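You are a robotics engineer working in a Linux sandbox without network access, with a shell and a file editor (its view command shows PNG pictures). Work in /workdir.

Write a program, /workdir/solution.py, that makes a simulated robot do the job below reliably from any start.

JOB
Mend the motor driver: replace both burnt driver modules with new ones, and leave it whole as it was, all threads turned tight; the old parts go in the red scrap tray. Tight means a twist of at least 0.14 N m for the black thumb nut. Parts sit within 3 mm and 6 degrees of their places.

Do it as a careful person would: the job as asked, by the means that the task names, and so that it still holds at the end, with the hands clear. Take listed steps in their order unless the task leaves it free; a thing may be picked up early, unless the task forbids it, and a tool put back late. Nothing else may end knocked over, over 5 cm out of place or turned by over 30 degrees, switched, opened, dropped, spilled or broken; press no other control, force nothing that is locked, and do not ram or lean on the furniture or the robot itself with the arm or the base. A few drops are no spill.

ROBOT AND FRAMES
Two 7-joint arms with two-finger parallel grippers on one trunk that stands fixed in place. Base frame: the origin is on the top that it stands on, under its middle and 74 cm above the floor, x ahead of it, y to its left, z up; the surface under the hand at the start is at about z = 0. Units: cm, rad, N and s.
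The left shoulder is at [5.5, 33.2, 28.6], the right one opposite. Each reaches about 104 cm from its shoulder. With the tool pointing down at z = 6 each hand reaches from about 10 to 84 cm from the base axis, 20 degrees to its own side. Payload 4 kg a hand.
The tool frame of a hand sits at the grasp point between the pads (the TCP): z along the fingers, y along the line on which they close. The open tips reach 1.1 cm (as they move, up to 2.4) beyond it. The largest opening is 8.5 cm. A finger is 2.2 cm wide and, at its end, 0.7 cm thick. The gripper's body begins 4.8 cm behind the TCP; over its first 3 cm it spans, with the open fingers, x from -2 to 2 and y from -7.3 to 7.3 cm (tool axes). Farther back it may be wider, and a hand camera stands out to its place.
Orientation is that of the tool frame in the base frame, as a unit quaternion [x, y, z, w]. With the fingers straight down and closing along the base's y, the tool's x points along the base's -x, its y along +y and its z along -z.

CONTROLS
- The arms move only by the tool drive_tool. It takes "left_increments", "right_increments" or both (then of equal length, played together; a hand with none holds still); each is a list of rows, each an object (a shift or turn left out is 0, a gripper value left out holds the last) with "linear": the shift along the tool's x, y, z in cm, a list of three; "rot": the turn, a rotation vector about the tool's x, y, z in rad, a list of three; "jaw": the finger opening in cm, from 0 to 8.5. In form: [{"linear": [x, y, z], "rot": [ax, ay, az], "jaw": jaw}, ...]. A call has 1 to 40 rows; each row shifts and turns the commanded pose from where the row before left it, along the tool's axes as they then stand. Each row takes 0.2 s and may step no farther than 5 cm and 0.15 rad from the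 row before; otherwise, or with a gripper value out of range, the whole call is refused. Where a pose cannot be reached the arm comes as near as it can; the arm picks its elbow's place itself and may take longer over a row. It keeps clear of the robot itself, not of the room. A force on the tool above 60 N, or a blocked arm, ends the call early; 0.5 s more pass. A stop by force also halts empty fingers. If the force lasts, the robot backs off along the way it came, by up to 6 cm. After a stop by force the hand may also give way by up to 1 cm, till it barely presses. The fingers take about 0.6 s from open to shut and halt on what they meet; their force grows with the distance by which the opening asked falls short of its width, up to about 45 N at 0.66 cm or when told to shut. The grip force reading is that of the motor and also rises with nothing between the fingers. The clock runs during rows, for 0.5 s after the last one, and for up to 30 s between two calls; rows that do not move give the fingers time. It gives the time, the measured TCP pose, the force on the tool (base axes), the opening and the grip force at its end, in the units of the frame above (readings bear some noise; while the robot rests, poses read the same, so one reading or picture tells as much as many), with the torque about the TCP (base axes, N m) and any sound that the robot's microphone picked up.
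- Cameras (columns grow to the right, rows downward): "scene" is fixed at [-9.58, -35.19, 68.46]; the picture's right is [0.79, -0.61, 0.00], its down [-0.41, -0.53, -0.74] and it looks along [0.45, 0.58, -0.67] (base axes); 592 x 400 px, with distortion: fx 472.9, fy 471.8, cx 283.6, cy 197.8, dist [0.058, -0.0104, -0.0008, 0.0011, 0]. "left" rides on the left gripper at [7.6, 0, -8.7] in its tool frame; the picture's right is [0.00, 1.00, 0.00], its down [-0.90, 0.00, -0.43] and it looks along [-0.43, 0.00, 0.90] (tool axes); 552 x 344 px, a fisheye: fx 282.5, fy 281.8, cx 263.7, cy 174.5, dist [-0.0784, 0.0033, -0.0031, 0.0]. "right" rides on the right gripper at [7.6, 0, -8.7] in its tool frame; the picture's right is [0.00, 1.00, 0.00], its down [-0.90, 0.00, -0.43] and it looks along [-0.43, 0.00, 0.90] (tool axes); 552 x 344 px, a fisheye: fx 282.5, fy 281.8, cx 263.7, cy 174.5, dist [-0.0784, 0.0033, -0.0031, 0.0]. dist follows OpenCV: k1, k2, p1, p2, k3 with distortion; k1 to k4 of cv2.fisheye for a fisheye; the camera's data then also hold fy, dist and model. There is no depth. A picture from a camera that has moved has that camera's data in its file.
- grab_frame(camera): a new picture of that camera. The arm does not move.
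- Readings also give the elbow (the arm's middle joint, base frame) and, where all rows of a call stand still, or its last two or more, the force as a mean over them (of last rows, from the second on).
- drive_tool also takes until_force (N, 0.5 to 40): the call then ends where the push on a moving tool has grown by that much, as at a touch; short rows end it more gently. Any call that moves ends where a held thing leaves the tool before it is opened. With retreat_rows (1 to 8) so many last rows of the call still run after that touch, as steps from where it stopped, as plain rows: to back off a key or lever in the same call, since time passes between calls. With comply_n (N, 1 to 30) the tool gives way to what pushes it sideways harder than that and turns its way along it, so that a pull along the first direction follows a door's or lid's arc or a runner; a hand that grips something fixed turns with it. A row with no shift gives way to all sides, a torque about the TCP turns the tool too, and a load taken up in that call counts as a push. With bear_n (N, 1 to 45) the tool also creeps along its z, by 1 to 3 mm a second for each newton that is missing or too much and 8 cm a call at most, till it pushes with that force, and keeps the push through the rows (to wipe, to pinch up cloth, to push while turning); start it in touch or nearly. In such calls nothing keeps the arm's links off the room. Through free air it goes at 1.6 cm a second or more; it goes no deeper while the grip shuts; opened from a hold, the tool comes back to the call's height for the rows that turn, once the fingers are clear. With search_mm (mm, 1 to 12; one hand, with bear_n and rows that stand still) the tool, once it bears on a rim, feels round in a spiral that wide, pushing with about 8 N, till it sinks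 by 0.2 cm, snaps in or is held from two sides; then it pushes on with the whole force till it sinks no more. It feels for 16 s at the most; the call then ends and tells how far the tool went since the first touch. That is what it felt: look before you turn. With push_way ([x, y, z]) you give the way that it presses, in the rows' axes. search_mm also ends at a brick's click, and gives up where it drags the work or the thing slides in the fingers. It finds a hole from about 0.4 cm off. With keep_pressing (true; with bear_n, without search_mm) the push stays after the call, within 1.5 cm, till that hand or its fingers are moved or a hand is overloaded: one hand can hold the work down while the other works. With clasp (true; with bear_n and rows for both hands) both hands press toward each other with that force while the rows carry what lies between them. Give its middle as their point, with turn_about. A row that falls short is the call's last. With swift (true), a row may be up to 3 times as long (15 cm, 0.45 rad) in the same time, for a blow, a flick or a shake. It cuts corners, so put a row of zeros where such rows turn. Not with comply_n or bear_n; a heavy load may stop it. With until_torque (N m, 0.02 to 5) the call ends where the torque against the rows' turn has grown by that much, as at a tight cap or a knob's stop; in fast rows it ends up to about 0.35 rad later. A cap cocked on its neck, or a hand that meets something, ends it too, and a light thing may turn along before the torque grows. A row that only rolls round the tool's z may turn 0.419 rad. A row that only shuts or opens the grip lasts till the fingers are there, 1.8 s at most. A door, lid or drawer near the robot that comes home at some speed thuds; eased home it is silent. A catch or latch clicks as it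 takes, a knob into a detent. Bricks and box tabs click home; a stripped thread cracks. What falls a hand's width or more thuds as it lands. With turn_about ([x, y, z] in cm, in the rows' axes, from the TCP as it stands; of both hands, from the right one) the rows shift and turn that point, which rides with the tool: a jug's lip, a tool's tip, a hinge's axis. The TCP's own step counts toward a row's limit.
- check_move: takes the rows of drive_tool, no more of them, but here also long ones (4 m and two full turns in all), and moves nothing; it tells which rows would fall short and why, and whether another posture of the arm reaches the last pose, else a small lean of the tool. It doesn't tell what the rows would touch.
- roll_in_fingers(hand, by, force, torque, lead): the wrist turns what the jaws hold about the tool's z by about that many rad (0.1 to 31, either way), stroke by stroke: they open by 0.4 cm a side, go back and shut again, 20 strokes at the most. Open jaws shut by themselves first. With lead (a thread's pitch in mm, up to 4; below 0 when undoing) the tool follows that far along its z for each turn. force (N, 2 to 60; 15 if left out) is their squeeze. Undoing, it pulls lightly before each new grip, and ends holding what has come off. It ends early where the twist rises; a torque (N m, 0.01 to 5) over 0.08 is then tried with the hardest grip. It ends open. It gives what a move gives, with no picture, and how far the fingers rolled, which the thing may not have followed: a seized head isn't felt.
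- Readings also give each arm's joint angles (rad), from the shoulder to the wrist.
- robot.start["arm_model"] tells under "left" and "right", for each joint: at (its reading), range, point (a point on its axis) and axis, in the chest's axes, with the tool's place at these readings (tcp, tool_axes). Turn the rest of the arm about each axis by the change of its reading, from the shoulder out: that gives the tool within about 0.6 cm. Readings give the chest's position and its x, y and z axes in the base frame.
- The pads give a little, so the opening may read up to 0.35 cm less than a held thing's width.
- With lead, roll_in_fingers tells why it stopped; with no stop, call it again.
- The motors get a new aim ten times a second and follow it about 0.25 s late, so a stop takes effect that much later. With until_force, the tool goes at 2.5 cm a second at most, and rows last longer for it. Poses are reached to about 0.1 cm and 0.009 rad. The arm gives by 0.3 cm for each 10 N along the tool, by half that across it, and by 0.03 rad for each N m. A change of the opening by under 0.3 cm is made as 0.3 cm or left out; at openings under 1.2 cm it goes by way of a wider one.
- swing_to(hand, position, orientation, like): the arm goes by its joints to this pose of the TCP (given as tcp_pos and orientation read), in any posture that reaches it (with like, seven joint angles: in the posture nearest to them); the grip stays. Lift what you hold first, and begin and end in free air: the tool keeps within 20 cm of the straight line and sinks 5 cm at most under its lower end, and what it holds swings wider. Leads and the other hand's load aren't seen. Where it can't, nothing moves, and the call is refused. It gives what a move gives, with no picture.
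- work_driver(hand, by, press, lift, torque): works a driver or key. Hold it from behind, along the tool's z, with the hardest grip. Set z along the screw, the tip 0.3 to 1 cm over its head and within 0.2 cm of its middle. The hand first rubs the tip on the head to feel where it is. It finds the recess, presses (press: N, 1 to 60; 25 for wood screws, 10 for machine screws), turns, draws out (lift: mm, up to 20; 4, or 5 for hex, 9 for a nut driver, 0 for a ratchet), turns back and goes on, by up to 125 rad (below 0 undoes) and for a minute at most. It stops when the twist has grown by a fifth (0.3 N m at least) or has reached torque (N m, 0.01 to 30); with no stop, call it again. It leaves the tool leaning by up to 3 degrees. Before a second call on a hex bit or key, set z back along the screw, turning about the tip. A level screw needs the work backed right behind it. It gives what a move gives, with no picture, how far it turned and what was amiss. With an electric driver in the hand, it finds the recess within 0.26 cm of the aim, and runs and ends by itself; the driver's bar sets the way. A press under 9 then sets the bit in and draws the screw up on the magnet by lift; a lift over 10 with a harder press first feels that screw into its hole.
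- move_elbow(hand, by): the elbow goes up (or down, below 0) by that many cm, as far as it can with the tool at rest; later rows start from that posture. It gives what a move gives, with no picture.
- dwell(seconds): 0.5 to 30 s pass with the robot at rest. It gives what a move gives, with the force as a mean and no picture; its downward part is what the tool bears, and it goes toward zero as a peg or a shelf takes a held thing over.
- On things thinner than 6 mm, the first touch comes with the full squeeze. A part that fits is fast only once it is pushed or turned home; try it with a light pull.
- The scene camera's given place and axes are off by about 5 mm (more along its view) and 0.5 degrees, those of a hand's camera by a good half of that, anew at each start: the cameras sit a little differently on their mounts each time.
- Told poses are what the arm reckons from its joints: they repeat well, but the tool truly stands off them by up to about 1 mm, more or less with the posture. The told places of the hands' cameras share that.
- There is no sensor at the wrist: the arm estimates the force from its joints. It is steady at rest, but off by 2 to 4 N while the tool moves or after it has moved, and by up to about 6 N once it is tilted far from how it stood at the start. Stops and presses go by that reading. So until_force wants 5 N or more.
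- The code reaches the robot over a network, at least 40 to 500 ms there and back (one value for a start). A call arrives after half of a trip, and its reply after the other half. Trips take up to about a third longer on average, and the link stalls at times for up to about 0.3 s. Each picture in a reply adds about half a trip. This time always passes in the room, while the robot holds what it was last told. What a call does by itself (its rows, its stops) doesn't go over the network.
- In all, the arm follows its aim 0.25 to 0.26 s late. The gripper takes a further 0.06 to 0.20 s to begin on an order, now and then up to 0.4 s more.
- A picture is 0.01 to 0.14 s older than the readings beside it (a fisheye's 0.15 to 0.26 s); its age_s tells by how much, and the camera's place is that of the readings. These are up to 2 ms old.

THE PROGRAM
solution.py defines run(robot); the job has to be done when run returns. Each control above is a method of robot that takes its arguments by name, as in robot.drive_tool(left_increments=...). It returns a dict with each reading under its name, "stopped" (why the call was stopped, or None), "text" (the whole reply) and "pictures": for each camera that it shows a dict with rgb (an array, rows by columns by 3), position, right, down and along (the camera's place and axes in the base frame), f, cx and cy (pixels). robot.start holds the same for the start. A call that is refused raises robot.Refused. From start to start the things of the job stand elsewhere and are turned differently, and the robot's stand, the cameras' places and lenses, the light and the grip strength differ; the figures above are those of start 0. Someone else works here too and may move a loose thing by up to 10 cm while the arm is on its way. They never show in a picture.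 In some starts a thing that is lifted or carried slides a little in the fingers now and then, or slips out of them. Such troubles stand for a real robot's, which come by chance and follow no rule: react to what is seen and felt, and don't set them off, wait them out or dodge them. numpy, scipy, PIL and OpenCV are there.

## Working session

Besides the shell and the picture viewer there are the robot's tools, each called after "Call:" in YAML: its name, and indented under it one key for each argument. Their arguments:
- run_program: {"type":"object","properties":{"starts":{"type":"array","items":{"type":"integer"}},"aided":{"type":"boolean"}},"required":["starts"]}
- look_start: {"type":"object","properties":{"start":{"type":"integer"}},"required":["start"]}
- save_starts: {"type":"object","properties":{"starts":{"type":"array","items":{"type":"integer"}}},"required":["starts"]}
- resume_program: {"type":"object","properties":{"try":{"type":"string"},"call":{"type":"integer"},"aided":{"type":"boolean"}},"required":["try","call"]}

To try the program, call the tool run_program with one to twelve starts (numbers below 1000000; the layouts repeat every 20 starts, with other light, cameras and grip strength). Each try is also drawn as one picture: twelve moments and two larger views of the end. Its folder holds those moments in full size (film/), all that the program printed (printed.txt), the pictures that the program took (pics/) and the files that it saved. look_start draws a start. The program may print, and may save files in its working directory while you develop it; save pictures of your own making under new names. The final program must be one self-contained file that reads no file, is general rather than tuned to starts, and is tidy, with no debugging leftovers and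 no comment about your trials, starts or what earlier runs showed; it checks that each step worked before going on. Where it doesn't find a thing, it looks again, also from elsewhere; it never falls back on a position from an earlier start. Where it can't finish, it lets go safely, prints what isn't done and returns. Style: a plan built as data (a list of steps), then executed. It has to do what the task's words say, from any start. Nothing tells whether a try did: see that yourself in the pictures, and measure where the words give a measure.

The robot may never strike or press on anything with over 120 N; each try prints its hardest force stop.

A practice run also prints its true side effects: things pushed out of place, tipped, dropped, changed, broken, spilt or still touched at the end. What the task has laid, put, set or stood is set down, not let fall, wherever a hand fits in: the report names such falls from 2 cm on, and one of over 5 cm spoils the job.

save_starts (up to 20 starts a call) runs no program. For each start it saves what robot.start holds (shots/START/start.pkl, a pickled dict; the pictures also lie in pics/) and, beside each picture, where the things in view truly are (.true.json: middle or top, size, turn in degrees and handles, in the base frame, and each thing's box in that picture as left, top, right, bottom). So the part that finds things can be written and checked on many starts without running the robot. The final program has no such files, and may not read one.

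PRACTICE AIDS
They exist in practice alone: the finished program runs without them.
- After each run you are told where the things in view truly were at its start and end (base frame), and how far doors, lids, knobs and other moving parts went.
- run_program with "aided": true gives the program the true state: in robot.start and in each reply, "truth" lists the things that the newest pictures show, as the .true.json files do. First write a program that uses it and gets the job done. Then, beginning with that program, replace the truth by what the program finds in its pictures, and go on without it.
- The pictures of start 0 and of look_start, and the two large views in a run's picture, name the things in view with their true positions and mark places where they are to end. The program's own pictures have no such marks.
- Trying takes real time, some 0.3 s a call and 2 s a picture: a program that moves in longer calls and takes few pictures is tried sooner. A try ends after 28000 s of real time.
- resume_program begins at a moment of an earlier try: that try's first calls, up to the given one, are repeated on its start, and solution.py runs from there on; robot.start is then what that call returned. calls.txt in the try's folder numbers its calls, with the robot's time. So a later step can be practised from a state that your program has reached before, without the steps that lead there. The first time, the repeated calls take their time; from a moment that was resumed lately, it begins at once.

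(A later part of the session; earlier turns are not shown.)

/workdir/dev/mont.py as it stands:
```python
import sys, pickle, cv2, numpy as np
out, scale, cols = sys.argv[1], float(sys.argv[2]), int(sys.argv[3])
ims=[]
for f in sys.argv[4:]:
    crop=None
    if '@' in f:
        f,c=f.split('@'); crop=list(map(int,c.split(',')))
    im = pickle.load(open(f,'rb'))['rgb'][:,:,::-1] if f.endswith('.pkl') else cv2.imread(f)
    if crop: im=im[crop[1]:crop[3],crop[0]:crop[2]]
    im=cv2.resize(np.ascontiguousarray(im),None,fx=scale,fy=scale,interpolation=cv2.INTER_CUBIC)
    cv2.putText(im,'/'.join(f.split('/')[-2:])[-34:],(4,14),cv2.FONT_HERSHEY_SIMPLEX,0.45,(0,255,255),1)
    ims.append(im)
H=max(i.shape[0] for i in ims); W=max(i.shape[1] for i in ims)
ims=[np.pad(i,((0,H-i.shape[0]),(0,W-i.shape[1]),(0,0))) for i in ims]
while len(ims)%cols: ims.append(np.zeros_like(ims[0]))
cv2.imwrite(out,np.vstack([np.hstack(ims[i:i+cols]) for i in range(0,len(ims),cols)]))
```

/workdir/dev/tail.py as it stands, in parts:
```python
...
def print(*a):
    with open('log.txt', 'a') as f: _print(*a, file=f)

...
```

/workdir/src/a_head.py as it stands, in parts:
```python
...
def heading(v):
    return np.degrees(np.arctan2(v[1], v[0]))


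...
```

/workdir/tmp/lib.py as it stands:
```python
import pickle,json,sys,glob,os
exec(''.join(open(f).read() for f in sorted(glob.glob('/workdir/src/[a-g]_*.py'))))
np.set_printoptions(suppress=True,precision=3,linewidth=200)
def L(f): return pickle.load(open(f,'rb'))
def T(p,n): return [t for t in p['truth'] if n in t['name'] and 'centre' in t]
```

```bash
cd /workdir && ls runs/025_start3 | head -150 | tr '\n' ' '; echo; awk '/== 10 /,0' runs/025_start3/log.txt | cut -c1-210
```

```text
calls.txt film film.png log.txt p012.pkl p014.pkl p016.pkl p019.pkl p021.pkl p037.pkl p044.pkl p046.pkl p062.pkl p069.pkl p073.pkl p075.pkl p081.pkl p087.pkl p089.pkl p092.pkl p094.pkl p100.pkl p106.pkl p108.pkl p111.pkl p113.pkl p119.pkl p125.pkl p127.pkl p130.pkl p133.pkl p136.pkl p156.pkl p169.pkl p174.pkl p177.pkl p181.pkl p183.pkl p185.pkl p189.pkl p198.pkl p209.pkl p212.pkl p215.pkl p235.pkl p243.pkl p248.pkl p256.pkl p260.pkl p262.pkl p264.pkl p268.pkl p278.pkl p289.pkl p291.pkl p293.pkl p300.pkl p302.pkl pics printed.txt solution.py state1.pkl state10.pkl state11.pkl state12.pkl state13.pkl state2.pkl state3.pkl state4.pkl state5.pkl state6.pkl state7.pkl state8.pkl state9.pkl 
== 10 fit the first new module (after call 174)
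   175 l swing   -> [29.5, 9.52, 11.97] F [0.0, -0.8, 1.0] w 3.68 q7 -0.27 el [10. 16. 67.] t 508.9   
   176 l swing   -> [26.47, 17.04, 12.14] F [-0.7, -0.6, -0.7] w 3.68 q7 -0.09 el [ 8. 19. 68.] t 510.4   
   177 picture left
site [28.58 17.1   0.  ] 0.6269907327778853 0.07081384377052587
   178 l drive 1 rows {'jaw': 8.5}  -> [26.51, 17.02, 12.13] F [-0.8, -0.6, -0.9] w 8.49 q7 -0.09 el [ 8. 19. 68.] t 512.5   
   179 l swing   -> [23.61, 7.46, 15.01] F [0.4, 0.9, -1.9] w 8.49 q7 -0.46 el [ 4. 18. 68.] t 514.6   
   180 l swing   -> [20.73, -1.99, 17.95] F [1.4, -0.1, -1.5] w 8.49 q7 -0.80 el [ 3. 16. 67.] t 516.5   
   181 picture left
   182 l swing   -> [18.96, 3.38, 11.57] F [-1.0, 0.7, 0.3] w 8.49 q7 -0.64 el [ 3. 16. 67.] t 519.0   
   183 picture left
   184 l swing   -> [18.98, 3.27, 11.57] F [-1.6, 0.5, -1.3] w 8.49 q7 0.55 el [ 2. 15. 66.] t 524.2   
   185 picture left
module [19.176  3.275  2.141] -79.4060539136897 0.0 1.0605925232238704 0.07435468384830006
   186 l swing   -> [19.22, 3.32, 11.6] F [0.0, 0.7, -1.3] w 8.49 q7 0.76 el [ 4. 16. 67.] t 528.3   
   187 l drive 1 rows {'jaw': 3.6999999999999997}  -> [19.23, 3.28, 11.58] F [0.1, 0.5, -1.5] w 3.75 q7 0.75 el [ 4. 16. 67.] t 529.6   
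   188 l drive 2 rows   -> [19.22, 3.28, 8.3] F [0.3, 1.2, -0.8] w 3.75 q7 0.84 el [ 5. 13. 65.] t 530.8   
   189 picture left
again [19.15  3.25  2.08] -79.14261483255638 0.09867382415036609
   190 l drive 1 rows {'jaw': 3.6999999999999997}  -> [19.19, 3.27, 8.35] F [0.2, 1.0, -0.8] w 3.75 q7 0.84 el [ 5. 13. 66.] t 532.5   
   191 l drive 1 rows   -> [19.15, 3.26, 6.02] F [-0.8, -0.5, -1.6] w 3.75 q7 0.90 el [ 6. 11. 64.] t 533.4   
   192 l drive 5 rows  {'until_force': 12} -> [19.14, 3.25, 3.83] F [1.1, -0.1, -1.1] w 3.75 q7 0.96 el [ 7.  9. 63.] t 535.4   
   193 l drive 1 rows {'jaw': 1.7999999999999998}  -> [19.13, 3.23, 3.87] F [0.6, 0.1, -0.6] w 2.81 q7 0.96 el [ 7.  9. 63.] t 536.7   
   194 l drive 3 rows   -> [19.21, 3.32, 11.93] F [0.5, 1.4, -0.7] w 2.81 q7 0.73 el [ 4. 16. 67.] t 538.1   
   195 l swing   -> [23.9, 11.0, 11.92] F [0.4, -0.9, -1.0] w 2.81 q7 1.02 el [ 8. 20. 68.] t 539.8   
   196 l swing   -> [28.55, 18.58, 11.89] F [0.1, -0.7, -0.8] w 2.81 q7 1.31 el [12. 23. 69.] t 541.9   
   197 l drive 2 rows   -> [28.56, 18.66, 7.27] F [-0.2, 0.3, 0.3] w 2.81 q7 1.49 el [17. 20. 67.] t 543.0   
   198 picture left
in hand [0.   0.   1.75] [-0.224 -0.     2.271] 6.123795967846141 0.9321455741216272
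   199 l drive 1 rows   -> [28.52, 18.63, 5.86] F [-0.8, 0.6, 0.3] w 2.81 q7 1.53 el [18. 20. 66.] t 544.7   
   200 l drive 2 rows  {'bear_n': 15, 'search_mm': 3} -> [28.52, 18.62, 5.58] F [-0.6, 0.8, -1.5] w 2.81 q7 1.55 el [19. 20. 66.] t 552.7   stopped in row 2 (left hand): it sank and bears again, or is held from
depth [-0.043  0.02   0.75 ]
   201 l drive 1 rows {'jaw': 3.8}  -> [28.53, 18.61, 5.58] F [0.6, 1.0, -1.9] w 3.75 q7 1.55 el [19. 20. 66.] t 553.9   
   202 l drive 1 rows   -> [28.51, 18.63, 8.64] F [1.0, 1.2, -2.5] w 3.75 q7 1.44 el [15. 22. 68.] t 554.8   
   203 l drive 1 rows {'jaw': 0.0}  -> [28.52, 18.62, 8.6] F [1.0, 1.2, -2.3] w 0.0 q7 1.44 el [15. 22. 68.] t 556.2   
   204 l drive 1 rows   -> [28.65, 18.65, 6.98] F [0.5, 0.0, -1.2] w 0.0 q7 1.48 el [17. 20. 67.] t 557.2   
   205 l drive 5 rows  {'bear_n': 40} -> [28.82, 18.52, 5.97] F [-2.9, 3.9, 36.4] w 0.0 q7 1.51 el [19. 20. 67.] t 559.0 snap  
pressed [28.82 18.52  5.97]
   206 l drive 3 rows   -> [28.72, 18.55, 11.71] F [-0.2, 0.4, -1.6] w 0.0 q7 1.30 el [13. 24. 69.] t 560.4   
   207 l drive 1 rows {'jaw': 5.6}  -> [28.72, 18.53, 11.68] F [-0.3, 0.5, -1.5] w 5.59 q7 1.30 el [13. 24. 69.] t 561.9   
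   208 l swing   -> [26.63, 17.13, 12.11] F [-1.2, -0.2, -1.0] w 5.59 q7 -0.08 el [ 8. 19. 68.] t 566.9   
   209 picture left
site [28.581 17.105  0.   ] 0.13901959607570213 0.07697393293297032
== 11 scrap the second burnt module (after call 209)
   210 l swing   -> [28.19, 8.64, 14.54] F [0.4, -0.9, -1.7] w 5.59 q7 -0.39 el [ 8. 18. 68.] t 569.5   
   211 l swing   -> [29.63, 0.08, 16.93] F [-0.5, 0.9, -0.3] w 5.59 q7 -0.54 el [ 8. 14. 66.] t 571.1   
   212 picture left
tray [30.549  1.923  2.9  ] -89.99999999990999 11.3 9.3
   213 l swing   -> [28.09, 8.65, 14.54] F [1.1, -0.3, -0.4] w 5.59 q7 -0.30 el [ 7. 16. 67.] t 573.6   
   214 l swing   -> [26.58, 17.12, 12.1] F [-0.4, 1.9, -1.1] w 5.59 q7 -0.09 el [ 8. 19. 68.] t 575.3   
   215 picture left
site [28.584 17.104  0.   ] 0.10994356133576261 0.07503703522108406
   216 l swing   -> [27.56, 23.11, 13.03] F [0.2, -0.4, -0.7] w 5.59 q7 -0.67 el [ 8. 22. 69.] t 578.8   
   217 l swing   -> [28.56, 29.13, 13.99] F [0.5, -1.3, -0.7] w 5.59 q7 -1.17 el [10. 22. 69.] t 581.2   
   218 r swing   -> [29.57, -38.74, 18.24] F [0.2, -1.7, 0.0] w 0.0 q7 -0.57 el [  7. -34.  71.] t 583.8   
   219 r swing   -> [29.26, -27.49, 17.48] F [0.2, -0.8, -0.1] w 0.0 q7 -1.30 el [  8. -34.  71.] t 586.8   
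   220 r swing   -> [28.91, -16.15, 16.74] F [1.3, -0.4, 0.7] w 0.0 q7 -1.93 el [ 11. -29.  70.] t 589.7   
   221 r swing   -> [28.64, -4.88, 15.99] F [1.0, -0.6, 0.8] w 0.0 q7 -2.33 el [ 13. -21.  68.] t 591.8   
   222 l drive 1 rows {'jaw': 0.0}  -> [28.56, 29.12, 13.98] F [0.5, -1.3, -0.7] w 0.0 q7 -1.17 el [10. 22. 69.] t 593.2   
   223 l swing   -> [28.84, 24.89, 13.74] F [1.2, 0.5, -2.5] w 0.0 q7 -1.01 el [13. 26. 70.] t 595.2   
   224 l swing   -> [28.98, 20.65, 13.46] F [0.8, 2.2, -2.6] w 0.0 q7 -0.78 el [17. 28. 69.] t 597.2   
   225 l swing   -> [29.14, 16.41, 13.13] F [0.5, 1.8, -2.5] w 0.0 q7 -0.62 el [22. 32. 67.] t 599.3   
   226 l drive 3 rows   -> [29.19, 16.43, 6.53] F [2.3, 1.4, -2.7] w 0.0 q7 -0.27 el [31. 32. 62.] t 600.7   
   227 l drive 3 rows  {'bear_n': 30, 'keep_pressing': True} -> [29.18, 16.47, 6.18] F [1.7, 3.7, 28.9] w 0.0 q7 -0.22 el [32. 33. 62.] t 602.1   
   228 r drive 1 rows {'jaw': 3.8}  -> [28.65, -4.92, 16.02] F [0.9, -0.7, 0.8] w 3.8 q7 -2.33 el [ 13. -21.  68.] t 603.4   
   229 r swing   -> [28.63, 10.16, 11.88] F [0.6, -0.2, -0.2] w 3.8 q7 -2.16 el [ 13. -12.  64.] t 605.5   
   230 r drive 1 rows {'jaw': 3.8}  -> [28.59, 10.14, 11.85] F [0.6, -0.2, 0.1] w 3.8 q7 -2.16 el [ 13. -12.  64.] t 606.5   
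   231 r drive 2 rows   -> [28.67, 11.64, 7.02] F [-1.0, -0.6, 1.4] w 3.8 q7 -2.12 el [15. -9. 62.] t 607.6   
   232 r drive 5 rows  {'until_force': 12} -> [28.6, 12.1, 4.87] F [0.5, 0.4, 0.8] w 3.8 q7 -2.09 el [16. -8. 61.] t 609.4   
   233 r drive 1 rows {'jaw': 1.7999999999999998}  -> [28.53, 12.11, 4.85] F [-1.0, 0.1, 1.3] w 2.81 q7 -2.09 el [16. -8. 61.] t 610.5   
   234 r drive 14 rows   -> [28.59, 12.11, 6.91] F [0.0, 0.2, -0.4] w 2.81 q7 -2.12 el [15. -9. 62.] t 614.1 pop  
   235 picture right
   236 r drive 3 rows   -> [28.56, 11.08, 12.89] F [2.0, 0.7, -0.1] w 2.81 q7 -2.19 el [ 13. -12.  64.] t 616.2   
   237 r drive 2 rows   -> [28.55, 5.09, 12.93] F [1.1, 0.6, 0.4] w 2.81 q7 -2.08 el [ 13. -16.  66.] t 617.3   
   238 l drive 3 rows   -> [29.15, 16.38, 13.08] F [-0.6, 0.4, -2.4] w 0.0 q7 -0.62 el [22. 32. 67.] t 618.7   
   239 l swing   -> [29.0, 20.53, 13.38] F [-0.1, 0.1, -1.5] w 0.0 q7 -0.79 el [17. 28. 69.] t 620.6   
   240 l swing   -> [28.81, 24.8, 13.71] F [-0.9, 1.1, -2.6] w 0.0 q7 -1.03 el [12. 26. 70.] t 622.8   
   241 l swing   -> [28.56, 29.16, 13.98] F [-0.7, 0.2, -0.6] w 0.0 q7 -1.18 el [10. 22. 69.] t 624.8   
   242 r swing   -> [28.57, 1.91, 11.59] F [0.5, -0.1, -1.4] w 2.81 q7 -0.53 el [  9. -10.  64.] t 630.2   
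   243 picture right
   244 r drive 3 rows   -> [28.52, 1.89, 5.11] F [0.9, 0.0, 0.9] w 2.81 q7 -0.43 el [11. -7. 61.] t 632.3   
   245 r drive 5 rows  {'until_force': 7} -> [28.57, 1.96, 4.48] F [0.2, -0.2, 1.9] w 2.81 q7 -0.41 el [11. -6. 61.] t 634.3   stopped in row 5 (right hand): the force on the tool changed by as much as was aske
   246 r drive 1 rows {'jaw': 3.6}  -> [28.56, 1.96, 4.47] F [-0.2, 0.1, 1.3] w 3.63 q7 -0.41 el [11. -6. 61.] t 635.5   
   247 r drive 3 rows   -> [28.54, 1.83, 11.69] F [0.6, -0.3, -0.6] w 3.63 q7 -0.53 el [  9. -10.  64.] t 636.8   
   248 picture right
   249 r swing   -> [28.79, -8.57, 13.09] F [0.0, 0.7, -0.7] w 3.63 q7 -0.67 el [ 12. -20.  68.] t 639.2   
   250 r swing   -> [29.15, -18.94, 14.66] F [0.8, 1.1, 0.1] w 3.63 q7 -0.70 el [ 12. -28.  70.] t 641.3   
   251 r swing   -> [29.44, -29.23, 16.06] F [1.2, 0.1, -0.1] w 3.63 q7 -0.48 el [  9. -33.  71.] t 643.8   
   252 r swing   -> [29.71, -39.62, 17.52] F [1.2, 1.6, -0.3] w 3.63 q7 -0.16 el [  8. -35.  71.] t 646.4   
   253 r swing   -> [30.03, -50.01, 18.99] F [0.7, 1.2, 0.3] w 3.63 q7 0.02 el [  9. -38.  70.] t 648.5   
== 12 fit the second new module (after call 253)
   254 l swing   -> [27.65, 23.14, 13.0] F [0.7, 1.0, -1.7] w 0.0 q7 -0.66 el [ 9. 21. 69.] t 651.0   
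   255 l swing   -> [26.61, 17.06, 12.05] F [-0.6, 1.2, 0.4] w 0.0 q7 -0.09 el [ 8. 19. 68.] t 653.6   
   256 picture left
site [28.61  17.054  0.   ] 0.3955979166924022 0.08395186519048886
   257 l drive 1 rows {'jaw': 8.5}  -> [26.61, 17.07, 12.06] F [-0.6, 1.2, 0.3] w 8.51 q7 -0.09 el [ 8. 19. 68.] t 655.9   
   258 l swing   -> [23.68, 7.54, 15.02] F [0.9, 0.3, -2.5] w 8.51 q7 -0.46 el [ 4. 18. 68.] t 658.0   
   259 l swing   -> [20.76, -1.98, 17.95] F [0.5, -0.1, -1.6] w 8.51 q7 -0.79 el [ 3. 16. 67.] t 659.9   
   260 picture left
   261 l swing   -> [19.15, -12.05, 11.55] F [0.5, -0.2, 0.1] w 8.51 q7 -0.92 el [ 5.  8. 62.] t 662.3   
   262 picture left
   263 l swing   -> [19.23, -12.22, 11.58] F [-0.5, -0.8, -1.7] w 8.51 q7 0.22 el [ 5.  8. 62.] t 667.4   
   264 picture left
module [ 18.947 -12.233   1.055] -139.88059940042945 0.0 -0.02458104567736119 0.072676647455905
   265 l swing   -> [18.95, -12.23, 11.57] F [-0.1, -0.1, -0.8] w 8.51 q7 -1.61 el [ 4.  7. 62.] t 675.8   
   266 l drive 1 rows {'jaw': 3.6999999999999997}  -> [18.96, -12.22, 11.57] F [-0.1, -0.1, -0.8] w 3.68 q7 -1.61 el [ 4.  7. 62.] t 677.4   
   267 l drive 2 rows   -> [18.94, -12.17, 7.27] F [-0.4, 0.0, -0.6] w 3.68 q7 -1.57 el [ 5.  5. 60.] t 678.7   
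   268 picture left
again [ 18.94  -12.236   1.08 ] -139.83361795148625 0.07638818087054883
   269 l drive 1 rows {'jaw': 3.6999999999999997}  -> [18.94, -12.18, 7.3] F [-0.3, 0.0, -0.6] w 3.68 q7 -1.57 el [ 5.  5. 60.] t 680.4   
   270 l drive 1 rows   -> [18.98, -12.25, 5.02] F [0.2, 1.0, -1.3] w 3.68 q7 -1.55 el [ 5.  4. 59.] t 681.3   
   271 l drive 5 rows  {'until_force': 12} -> [18.96, -12.22, 2.78] F [-0.8, 1.2, -1.7] w 3.68 q7 -1.53 el [ 6.  3. 58.] t 683.1   
   272 l drive 1 rows {'jaw': 1.7999999999999998}  -> [18.96, -12.24, 2.81] F [-0.8, 1.1, -1.4] w 2.76 q7 -1.52 el [ 6.  3. 58.] t 684.5   
   273 l drive 4 rows   -> [18.95, -12.23, 11.97] F [2.7, 0.0, -0.3] w 2.76 q7 -1.62 el [ 4.  8. 62.] t 686.0   
   274 l swing   -> [22.13, -3.96, 11.93] F [0.4, 0.4, -1.0] w 2.76 q7 -1.81 el [ 7. 12. 65.] t 687.5   
   275 l swing   -> [25.44, 4.34, 11.9] F [0.0, 1.2, -2.7] w 2.76 q7 -1.93 el [10. 17. 67.] t 689.0   
   276 l swing   -> [28.63, 12.57, 11.92] F [-0.7, 0.6, -1.1] w 2.76 q7 -1.98 el [12. 21. 68.] t 690.5   
   277 l drive 2 rows   -> [28.66, 12.67, 7.3] F [-1.2, -0.4, -1.1] w 2.76 q7 -1.87 el [15. 17. 66.] t 691.7   
   278 picture left
in hand [0.   0.   1.75] [-0.696  0.     2.528] 2.9420202969284985 1.555221696656496
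   279 l drive 1 rows   -> [28.61, 12.55, 5.78] F [0.4, 0.4, -1.1] w 2.76 q7 -1.83 el [17. 16. 66.] t 693.4   
   280 l drive 2 rows  {'bear_n': 15, 'search_mm': 3} -> [28.43, 12.4, 5.25] F [-0.8, 1.1, -1.9] w 2.76 q7 -1.84 el [17. 15. 65.] t 706.6   stopped in row 2 (left hand): it sank and bears again, or is held from
depth [-0.211 -0.154  0.42 ]
   281 l drive 1 rows {'jaw': 3.8}  -> [28.43, 12.4, 5.24] F [-0.3, 1.2, -2.4] w 3.84 q7 -1.84 el [17. 15. 65.] t 707.7   
   282 l drive 1 rows   -> [28.4, 12.39, 8.22] F [-0.8, 0.1, -1.0] w 3.84 q7 -1.91 el [14. 17. 66.] t 708.7   
   283 l drive 1 rows {'jaw': 0.0}  -> [28.41, 12.38, 8.24] F [-0.9, 0.0, -1.0] w 0.0 q7 -1.91 el [14. 17. 66.] t 710.0   
   284 l drive 1 rows   -> [28.87, 12.52, 7.08] F [-0.4, 0.7, -0.3] w 0.0 q7 -1.85 el [16. 17. 66.] t 711.0   
   285 l drive 5 rows  {'bear_n': 40} -> [29.09, 12.54, 6.29] F [-1.9, 5.8, 41.0] w 0.0 q7 -1.81 el [17. 17. 66.] t 712.8   
pressed [29.09 12.54  6.29]
   286 l drive 3 rows   -> [28.83, 12.43, 11.85] F [1.2, 1.1, -1.4] w 0.0 q7 -1.98 el [12. 20. 68.] t 714.1   
   287 l drive 1 rows {'jaw': 5.6}  -> [28.84, 12.42, 11.81] F [1.1, 1.2, -1.3] w 5.59 q7 -1.98 el [12. 20. 68.] t 715.7   
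   288 l swing   -> [26.64, 17.06, 12.04] F [0.9, 0.6, -0.7] w 5.59 q7 -0.10 el [ 8. 19. 68.] t 722.1   
   289 picture left
site [28.44  16.923  0.   ] -0.4894073789335844 0.12525968883892388
== 13 put on the heat sink (after call 289)
   290 l swing   -> [30.76, 18.87, 11.59] F [-0.4, 0.6, -0.9] w 5.59 q7 0.08 el [12. 18. 67.] t 724.7   
   291 picture left
   292 l swing   -> [37.75, 19.03, 11.56] F [-0.2, 0.4, -1.6] w 5.59 q7 1.64 el [17. 18. 66.] t 730.9   
   293 picture left
   294 l drive 1 rows {'jaw': 5.6}  -> [37.75, 19.03, 11.57] F [-0.2, 0.5, -1.6] w 5.59 q7 1.64 el [17. 18. 66.] t 732.5   
   295 l drive 2 rows   -> [37.78, 19.06, 7.66] F [0.2, -1.0, -1.8] w 5.59 q7 1.73 el [20. 17. 65.] t 733.9   
   296 l drive 5 rows  {'until_force': 12} -> [37.76, 19.03, 5.46] F [1.8, -0.3, -2.1] w 5.59 q7 1.77 el [22. 16. 64.] t 735.6   
   297 l drive 1 rows {'jaw': 3.4000000000000004}  -> [37.75, 19.03, 5.48] F [2.0, 0.2, -2.1] w 4.39 q7 1.77 el [22. 16. 64.] t 737.0   
   298 l drive 2 rows   -> [37.74, 19.07, 11.38] F [0.1, 1.4, -3.0] w 4.39 q7 1.64 el [18. 18. 66.] t 738.1   
   299 l drive 4 rows   -> [28.37, 16.95, 11.28] F [0.0, 0.2, -4.0] w 4.39 q7 1.42 el [11. 20. 68.] t 739.7   
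   300 picture left
   301 l drive 18 rows  {'until_force': 8} -> [28.45, 16.9, 6.45] F [-2.2, 0.7, -3.6] w 4.39 q7 1.61 el [16. 17. 66.] t 744.8   stopped in row 18 (left hand): the force on the tool changed by as much as was ask
plate down 0.44999999999999996
   302 picture left
FAILED Traceback (most recent call last):
  File "solution.py", line 1094, in run
    action(job, *arguments)
    ~~~~~~^^^^^^^^^^^^^^^^^
  File "solution.py", line 965, in put_on_plate
    raise Trouble(f'the {name} does not go onto the studs')
<run_path>.Trouble: the heat sink does not go onto the studs
```

```bash
cd /workdir && R=runs/025_start3; python3 dev/mont.py tmp/m.png 2.6 3 $R/p198.pkl@170,110,360,290 $R/p209.pkl@150,60,340,240 $R/p268.pkl@170,110,360,290 $R/p278.pkl@170,110,360,290 $R/p289.pkl@200,60,390,240 runs/025_start17/p337.pkl@200,60,390,240; ls runs/025_start17/*.pkl | tr '\n' ' '; awk '/== 12 /,0' runs/025_start17/log.txt | cut -c1-200 | tail -62
```

```text
runs/025_start17/p016.pkl runs/025_start17/p018.pkl runs/025_start17/p020.pkl runs/025_start17/p023.pkl runs/025_start17/p026.pkl runs/025_start17/p042.pkl runs/025_start17/p049.pkl runs/025_start17/p051.pkl runs/025_start17/p067.pkl runs/025_start17/p074.pkl runs/025_start17/p078.pkl runs/025_start17/p080.pkl runs/025_start17/p086.pkl runs/025_start17/p092.pkl runs/025_start17/p094.pkl runs/025_start17/p097.pkl runs/025_start17/p099.pkl runs/025_start17/p105.pkl runs/025_start17/p111.pkl runs/025_start17/p113.pkl runs/025_start17/p116.pkl runs/025_start17/p118.pkl runs/025_start17/p124.pkl runs/025_start17/p130.pkl runs/025_start17/p132.pkl runs/025_start17/p135.pkl runs/025_start17/p138.pkl runs/025_start17/p141.pkl runs/025_start17/p161.pkl runs/025_start17/p173.pkl runs/025_start17/p178.pkl runs/025_start17/p181.pkl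 runs/025_start17/p185.pkl runs/025_start17/p187.pkl runs/025_start17/p189.pkl runs/025_start17/p193.pkl runs/025_start17/p202.pkl runs/025_start17/p206.pkl runs/025_start17/p212.pkl runs/025_start17/p214.pkl runs/025_start17/p218.pkl runs/025_start17/p226.pkl runs/025_start17/p237.pkl runs/025_start17/p240.pkl runs/025_start17/p243.pkl runs/025_start17/p262.pkl runs/025_start17/p270.pkl runs/025_start17/p275.pkl runs/025_start17/p282.pkl runs/025_start17/p286.pkl runs/025_start17/p288.pkl runs/025_start17/p290.pkl runs/025_start17/p294.pkl runs/025_start17/p302.pkl runs/025_start17/p306.pkl runs/025_start17/p312.pkl runs/025_start17/p314.pkl runs/025_start17/p318.pkl runs/025_start17/p326.pkl runs/025_start17/p337.pkl runs/025_start17/p339.pkl runs/025_start17/p341.pkl runs/025_start17/p348.pkl runs/025_start17/p350.pkl runs/025_start17/p353.pkl runs/025_start17/p355.pkl runs/025_start17/p357.pkl runs/025_start17/p364.pkl runs/025_start17/p366.pkl runs/025_start17/state1.pkl runs/025_start17/state10.pkl runs/025_start17/state11.pkl runs/025_start17/state12.pkl runs/025_start17/state13.pkl runs/025_start17/state14.pkl runs/025_start17/state2.pkl runs/025_start17/state3.pkl runs/025_start17/state4.pkl runs/025_start17/state5.pkl runs/025_start17/state6.pkl runs/025_start17/state7.pkl runs/025_start17/state8.pkl runs/025_start17/state9.pkl    321 l drive 5 rows  {'until_force': 12} -> [24.57, 10.19, 3.84] F [0.1, 0.2, 2.1] w 3.72 q7 -0.02 el [12. 11. 64.] t 793.3   
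   322 l drive 1 rows {'jaw': 1.7999999999999998}  -> [24.59, 10.17, 3.85] F [0.0, 0.1, 2.7] w 2.81 q7 -0.02 el [13. 11. 64.] t 794.7   
   323 l drive 3 rows   -> [24.52, 10.22, 11.94] F [1.3, -0.8, 1.8] w 2.81 q7 -0.35 el [ 7. 17. 68.] t 796.1   
   324 l swing   -> [33.75, 12.49, 11.89] F [1.1, -1.0, 1.9] w 2.81 q7 -1.91 el [15. 19. 67.] t 801.7   
   325 l drive 2 rows   -> [33.78, 12.52, 7.32] F [1.5, 1.6, 1.4] w 2.81 q7 -1.82 el [19. 17. 65.] t 803.1   
   326 picture left
in hand [0.   0.   1.75] [-0.52 -0.    2.48] 4.410149860616039 1.2688481383487282
   327 l drive 1 rows   -> [33.8, 12.46, 5.83] F [1.3, 0.6, 2.4] w 2.81 q7 -1.80 el [20. 16. 65.] t 804.9   
   328 l drive 2 rows  {'bear_n': 15, 'search_mm': 3} -> [33.59, 12.38, 5.24] F [1.3, 0.8, 1.3] w 2.81 q7 -1.80 el [20. 15. 64.] t 815.7   stopped in row 2 (left hand): it sank and bears again, or is 
depth [-0.182 -0.073  0.41 ]
   329 l drive 1 rows {'jaw': 3.8}  -> [33.59, 12.37, 5.24] F [1.4, 0.4, 0.9] w 3.84 q7 -1.80 el [20. 15. 64.] t 817.0   
   330 l drive 1 rows   -> [33.58, 12.43, 8.18] F [1.5, 0.0, 1.0] w 3.84 q7 -1.85 el [18. 17. 66.] t 818.1   
   331 l drive 1 rows {'jaw': 0.0}  -> [33.6, 12.43, 8.22] F [1.7, -0.4, 1.4] w 0.0 q7 -1.85 el [18. 17. 66.] t 819.7   
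   332 l drive 1 rows   -> [33.93, 12.38, 7.03] F [0.6, -0.7, 1.2] w 0.0 q7 -1.81 el [19. 17. 65.] t 820.7   
   333 l drive 5 rows  {'bear_n': 40} -> [34.12, 12.35, 6.19] F [-0.8, 4.4, 38.3] w 0.0 q7 -1.78 el [20. 16. 65.] t 822.5   
pressed [34.12 12.35  6.19]
   334 l drive 3 rows   -> [33.93, 12.41, 11.76] F [1.2, -0.6, 2.2] w 0.0 q7 -1.89 el [16. 19. 67.] t 823.9   
   335 l drive 1 rows {'jaw': 5.6}  -> [33.93, 12.4, 11.73] F [1.3, -0.5, 2.0] w 5.59 q7 -1.89 el [16. 19. 67.] t 825.5   
   336 l swing   -> [31.74, 16.94, 12.11] F [1.3, -0.1, 1.2] w 5.59 q7 -0.02 el [12. 18. 68.] t 831.9   
   337 picture left
site [33.646 16.935  0.   ] -0.06708123418055133 0.1139640560624443
== 13 put on the heat sink (after call 337)
   338 l swing   -> [35.96, 18.91, 11.54] F [0.2, 0.9, 1.3] w 5.59 q7 0.10 el [16. 18. 66.] t 834.3   
   339 picture left
   340 l swing   -> [42.98, 18.93, 11.59] F [0.2, 0.1, 1.9] w 5.59 q7 1.68 el [21. 17. 65.] t 840.8   
   341 picture left
   342 l drive 1 rows {'jaw': 5.6}  -> [42.98, 18.93, 11.6] F [0.2, 0.0, 2.0] w 5.59 q7 1.68 el [21. 17. 65.] t 842.6   
   343 l drive 2 rows   -> [43.03, 18.94, 7.69] F [-1.2, 0.5, 2.4] w 5.59 q7 1.74 el [23. 16. 63.] t 843.9   
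   344 l drive 5 rows  {'until_force': 12} -> [43.03, 18.91, 5.45] F [0.1, -1.0, 1.8] w 5.59 q7 1.79 el [25. 15. 62.] t 845.8   
   345 l drive 1 rows {'jaw': 3.4000000000000004}  -> [43.03, 18.88, 5.49] F [-0.2, -1.1, 4.2] w 4.4 q7 1.79 el [25. 15. 62.] t 847.3   
   346 l drive 2 rows   -> [42.99, 18.9, 11.29] F [1.1, -0.9, -0.5] w 4.4 q7 1.69 el [21. 17. 64.] t 848.5   
   347 l drive 4 rows   -> [33.63, 16.91, 11.31] F [1.0, 0.8, -0.2] w 4.4 q7 1.53 el [14. 18. 67.] t 850.0   
   348 picture left
   349 l drive 18 rows  {'until_force': 8} -> [33.68, 16.94, 6.25] F [1.1, -1.0, 0.3] w 4.4 q7 1.68 el [19. 16. 65.] t 855.6   stopped in row 18 (left hand): the force on the tool changed by as much a
plate down 0.24999999999999978
   350 picture left
   351 l drive 1 rows {'jaw': 5.6}  -> [33.68, 16.91, 6.27] F [0.7, -0.8, 2.2] w 5.64 q7 1.67 el [19. 16. 65.] t 857.5   
   352 l drive 2 rows   -> [33.67, 16.97, 11.59] F [0.1, -0.4, 1.4] w 5.64 q7 1.51 el [14. 19. 67.] t 858.8   
   353 picture left
== 14 put on the fan block (after call 353)
   354 l swing   -> [35.96, 18.96, 11.61] F [-0.3, -1.8, 1.3] w 5.64 q7 0.09 el [16. 18. 67.] t 864.8   
   355 picture left
   356 l swing   -> [43.06, 18.9, 11.61] F [1.0, 0.5, 1.0] w 5.64 q7 1.68 el [21. 17. 65.] t 871.1   
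   357 picture left
   358 l drive 1 rows {'jaw': 5.6}  -> [43.05, 18.9, 11.62] F [1.0, 0.3, 0.7] w 5.64 q7 1.68 el [21. 17. 65.] t 872.9   
   359 l drive 2 rows   -> [43.0, 18.8, 6.6] F [1.5, 0.4, 1.9] w 5.64 q7 1.77 el [24. 16. 62.] t 874.9   
   360 l drive 5 rows  {'until_force': 12} -> [42.95, 18.87, 4.37] F [2.0, -0.6, 2.9] w 5.64 q7 1.80 el [26. 15. 61.] t 876.7   
   361 l drive 1 rows {'jaw': 3.4000000000000004}  -> [42.97, 18.86, 4.4] F [1.5, -0.1, 5.3] w 4.4 q7 1.80 el [26. 15. 61.] t 878.3   
   362 l drive 3 rows   -> [43.11, 18.89, 11.23] F [1.1, -0.5, 2.0] w 4.4 q7 1.69 el [21. 17. 64.] t 880.5   
   363 l drive 4 rows   -> [33.99, 16.92, 11.41] F [6.3, -0.6, 3.9] w 4.4 q7 1.53 el [14. 18. 67.] t 882.1   
   364 picture left
   365 l drive 12 rows  {'until_force': 8} -> [34.38, 16.81, 10.69] F [5.6, -0.5, 2.6] w 4.4 q7 1.55 el [15. 18. 67.] t 884.9   stopped in row 6 (left hand): the force on the tool changed by as much a
plate down 2.8899999999999997
   366 picture left
FAILED Traceback (most recent call last):
  File "solution.py", line 1094, in run
    action(job, *arguments)
    ~~~~~~^^^^^^^^^^^^^^^^^
  File "solution.py", line 965, in put_on_plate
    raise Trouble(f'the {name} does not go onto the studs')
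<run_path>.Trouble: the fan block does not go onto the studs
```

View /workdir/tmp/m.png

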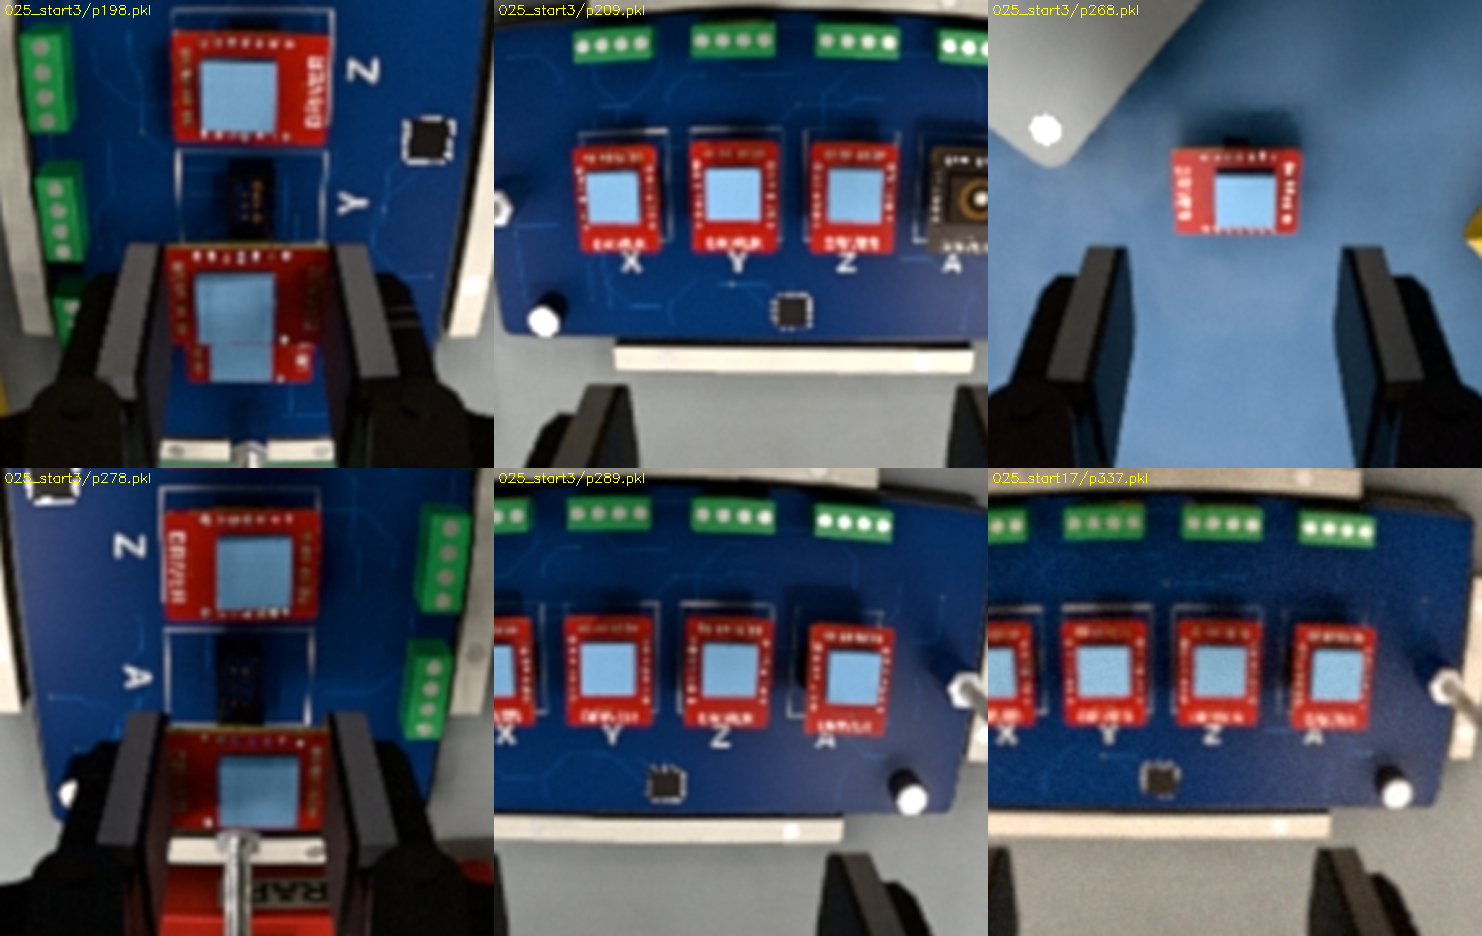

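```bash
cd /workdir && cat > tmp/t7.py <<'E'
exec(open('tmp/lib.py').read())
for f in sys.argv[1:]:
    p=L(f); print(f,'tcp',p['tcp'],'yaw',round(heading(-p['R'][:,0]),1),'site',p['site'][0],round(heading(p['site'][1][:,0]),2))
    for t in p['truth']:
        if any(k in t['name'] for k in ('module','driver','chassis','base')): print('   ',{k:v for k,v in t.items() if k not in ('box',)})
E
python3 tmp/t7.py runs/025_start3/p{198,209,278,289}.pkl runs/025_start17/p{326,337}.pkl | cut -c1-260
```

```text
runs/025_start3/p198.pkl tcp [28.56 18.66  7.27] yaw 90.2 site [28.58 17.1   0.  ] 0.63
    {'name': 'red driver module', 'centre': [28.5, 21.6, 2.8], 'size': [2.1, 2.8, 1.7], 'yaw': -90.0, 'tilt': 0, 'foot_top_z': [2.0, 3.6]}
    {'name': 'red driver module', 'centre': [28.7, 18.7, 5.0], 'size': [2.1, 2.8, 1.7], 'yaw': -90.0, 'tilt': 0, 'foot_top_z': [4.1, 5.8]}
    {'name': 'red driver module', 'centre': [28.6, 15.6, 2.8], 'size': [2.1, 2.8, 1.7], 'yaw': -90.0, 'tilt': 3, 'foot_top_z': [1.9, 3.7]}
    {'name': 'red driver module', 'centre': [19.0, -12.3, 0.8], 'size': [2.1, 2.8, 1.7], 'yaw': -140.0, 'tilt': 0, 'foot_top_z': [0.0, 1.7]}
    {'name': 'burnt driver module', 'centre': [32.7, 1.9, 2.2], 'size': [2.1, 2.8, 1.7], 'yaw': -180.0, 'tilt': 0, 'foot_top_z': [1.4, 3.1]}
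    {'name': 'burnt driver module', 'centre': [28.6, 12.6, 2.8], 'size': [2.1, 2.8, 1.7], 'yaw': -90.0, 'tilt': 0, 'foot_top_z': [2.0, 3.6]}
    {'name': 'driver chassis', 'centre': [28.6, 17.1, 4.6], 'size': [18.0, 9.6, 7.3], 'yaw': -90.0, 'tilt': 0, 'foot_top_z': [1.0, 8.3]}
runs/025_start3/p209.pkl tcp [26.63 17.13 12.11] yaw -179.5 site [28.58 17.1   0.  ] 0.63
    {'name': 'red driver module', 'centre': [28.6, 21.6, 2.8], 'size': [2.1, 2.8, 1.7], 'yaw': -90.0, 'tilt': 0, 'foot_top_z': [2.0, 3.6]}
    {'name': 'red driver module', 'centre': [28.6, 18.6, 2.8], 'size': [2.1, 2.8, 1.7], 'yaw': -90.0, 'tilt': 3, 'foot_top_z': [1.9, 3.7]}
    {'name': 'red driver module', 'centre': [28.6, 15.6, 2.8], 'size': [2.1, 2.8, 1.7], 'yaw': -90.0, 'tilt': 3, 'foot_top_z': [1.9, 3.7]}
    {'name': 'red driver module', 'centre': [19.0, -12.3, 0.8], 'size': [2.1, 2.8, 1.7], 'yaw': -140.0, 'tilt': 0, 'foot_top_z': [0.0, 1.7]}
    {'name': 'burnt driver module', 'centre': [32.7, 1.9, 2.2], 'size': [2.1, 2.8, 1.7], 'yaw': -180.0, 'tilt': 0, 'foot_top_z': [1.4, 3.1]}
    {'name': 'burnt driver module', 'centre': [28.6, 12.6, 2.8], 'size': [2.1, 2.8, 1.7], 'yaw': -90.0, 'tilt': 0, 'foot_top_z': [2.0, 3.6]}
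    {'name': 'driver chassis', 'centre': [28.6, 17.1, 4.6], 'size': [18.0, 9.6, 7.3], 'yaw': -90.0, 'tilt': 0, 'foot_top_z': [1.0, 8.3]}
runs/025_start3/p278.pkl tcp [28.66 12.67  7.3 ] yaw -89.7 site [28.61  17.054  0.   ] 0.4
    {'name': 'red driver module', 'centre': [28.6, 21.6, 2.8], 'size': [2.1, 2.8, 1.7], 'yaw': -90.0, 'tilt': 0, 'foot_top_z': [2.0, 3.6]}
    {'name': 'red driver module', 'centre': [28.6, 18.6, 2.8], 'size': [2.1, 2.8, 1.7], 'yaw': -90.0, 'tilt': 2, 'foot_top_z': [1.9, 3.7]}
    {'name': 'red driver module', 'centre': [28.6, 15.6, 2.8], 'size': [2.1, 2.8, 1.7], 'yaw': -90.0, 'tilt': 3, 'foot_top_z': [1.9, 3.7]}
    {'name': 'red driver module', 'centre': [28.7, 12.6, 5.3], 'size': [2.1, 2.8, 1.7], 'yaw': -90.0, 'tilt': 1, 'foot_top_z': [4.5, 6.2]}
    {'name': 'burnt driver module', 'centre': [32.7, 1.9, 2.2], 'size': [2.1, 2.8, 1.7], 'yaw': -180.0, 'tilt': 0, 'foot_top_z': [1.4, 3.1]}
    {'name': 'burnt driver module', 'centre': [28.7, 1.9, 2.2], 'size': [2.1, 2.8, 1.7], 'yaw': 0.0, 'tilt': 0, 'foot_top_z': [1.4, 3.1]}
    {'name': 'driver chassis', 'centre': [28.6, 17.1, 4.6], 'size': [18.0, 9.6, 7.3], 'yaw': -90.0, 'tilt': 0, 'foot_top_z': [1.0, 8.3]}
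runs/025_start3/p289.pkl tcp [26.64 17.06 12.04] yaw -179.5 site [28.61  17.054  0.   ] 0.4
    {'name': 'red driver module', 'centre': [28.5, 21.4, 2.8], 'size': [2.1, 2.8, 1.7], 'yaw': -90.0, 'tilt': 0, 'foot_top_z': [2.0, 3.6]}
    {'name': 'red driver module', 'centre': [28.5, 18.4, 2.8], 'size': [2.1, 2.8, 1.7], 'yaw': -90.0, 'tilt': 1, 'foot_top_z': [2.0, 3.7]}
    {'name': 'red driver module', 'centre': [28.5, 15.5, 2.8], 'size': [2.1, 2.8, 1.7], 'yaw': -90.0, 'tilt': 2, 'foot_top_z': [1.9, 3.7]}
    {'name': 'red driver module', 'centre': [28.5, 12.4, 3.2], 'size': [2.1, 2.8, 1.7], 'yaw': -90.0, 'tilt': 3, 'foot_top_z': [2.3, 4.1]}
    {'name': 'burnt driver module', 'centre': [32.7, 1.9, 2.2], 'size': [2.1, 2.8, 1.7], 'yaw': -180.0, 'tilt': 0, 'foot_top_z': [1.4, 3.1]}
    {'name': 'burnt driver module', 'centre': [28.7, 1.9, 2.2], 'size': [2.1, 2.8, 1.7], 'yaw': 0.0, 'tilt': 0, 'foot_top_z': [1.4, 3.1]}
    {'name': 'driver chassis', 'centre': [28.5, 16.9, 4.6], 'size': [18.0, 9.6, 7.3], 'yaw': -90.0, 'tilt': 0, 'foot_top_z': [1.0, 8.3]}
runs/025_start17/p326.pkl tcp [33.78 12.52  7.32] yaw -89.7 site [33.739 16.953  0.   ] 0.41
    {'name': 'red driver module', 'centre': [33.6, 21.5, 2.8], 'size': [2.1, 2.8, 1.7], 'yaw': -90.0, 'tilt': 0, 'foot_top_z': [2.0, 3.6]}
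    {'name': 'red driver module', 'centre': [33.6, 18.4, 2.8], 'size': [2.1, 2.8, 1.7], 'yaw': -90.0, 'tilt': 2, 'foot_top_z': [1.9, 3.7]}
    {'name': 'red driver module', 'centre': [33.6, 15.5, 2.8], 'size': [2.1, 2.8, 1.7], 'yaw': -90.0, 'tilt': 3, 'foot_top_z': [1.9, 3.7]}
    {'name': 'red driver module', 'centre': [33.7, 12.5, 5.3], 'size': [2.1, 2.8, 1.7], 'yaw': -90.0, 'tilt': 1, 'foot_top_z': [4.5, 6.2]}
    {'name': 'burnt driver module', 'centre': [37.2, 0.4, 2.2], 'size': [2.1, 2.8, 1.7], 'yaw': 90.0, 'tilt': 0, 'foot_top_z': [1.4, 3.1]}
    {'name': 'burnt driver module', 'centre': [37.0, -3.4, 2.2], 'size': [2.1, 2.8, 1.7], 'yaw': 90.0, 'tilt': 0, 'foot_top_z': [1.4, 3.1]}
    {'name': 'driver chassis', 'centre': [33.6, 17.0, 4.6], 'size': [18.0, 9.6, 7.3], 'yaw': -90.0, 'tilt': 0, 'foot_top_z': [1.0, 8.3]}
runs/025_start17/p337.pkl tcp [31.74 16.94 12.11] yaw -179.8 site [33.739 16.953  0.   ] 0.41
    {'name': 'red driver module', 'centre': [33.5, 21.4, 2.8], 'size': [2.1, 2.8, 1.7], 'yaw': -90.0, 'tilt': 0, 'foot_top_z': [2.0, 3.6]}
    {'name': 'red driver module', 'centre': [33.5, 18.4, 2.8], 'size': [2.1, 2.8, 1.7], 'yaw': -90.0, 'tilt': 1, 'foot_top_z': [2.0, 3.7]}
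    {'name': 'red driver module', 'centre': [33.5, 15.5, 2.8], 'size': [2.1, 2.8, 1.7], 'yaw': -90.0, 'tilt': 2, 'foot_top_z': [1.9, 3.7]}
    {'name': 'red driver module', 'centre': [33.5, 12.4, 3.0], 'size': [2.1, 2.8, 1.7], 'yaw': -90.0, 'tilt': 3, 'foot_top_z': [2.1, 3.9]}
    {'name': 'burnt driver module', 'centre': [37.2, 0.4, 2.2], 'size': [2.1, 2.8, 1.7], 'yaw': 90.0, 'tilt': 0, 'foot_top_z': [1.4, 3.1]}
    {'name': 'burnt driver module', 'centre': [37.0, -3.4, 2.2], 'size': [2.1, 2.8, 1.7], 'yaw': 90.0, 'tilt': 0, 'foot_top_z': [1.4, 3.1]}
    {'name': 'driver chassis', 'centre': [33.5, 16.9, 4.6], 'size': [18.0, 9.6, 7.3], 'yaw': -90.0, 'tilt': 0, 'foot_top_z': [1.0, 8.3]}
```

```bash
cd /workdir && R=runs/025_start17; awk '/== 5 /,/== 8 /' $R/log.txt | grep -E 'picture|==' | tr '\n' ' '; python3 dev/mont.py tmp/m.png 0.95 3 $R/p0{97,99}.pkl $R/p105.pkl $R/p111.pkl $R/p113.pkl $R/p116.pkl $R/p118.pkl $R/p124.pkl $R/p130.pkl $R/p132.pkl $R/p348.pkl $R/p364.pkl
```

```text
== 5 take off the fan guard (after call 74)    78 picture left    80 picture left    86 picture left    92 picture left    94 picture left == 6 take off the fan block (after call 94)    97 picture left    99 picture left    105 picture left    111 picture left    113 picture left == 7 take off the heat sink (after call 113)    116 picture left    118 picture left    124 picture left    130 picture left    132 picture left == 8 find the burnt modules (after call 132) 
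```

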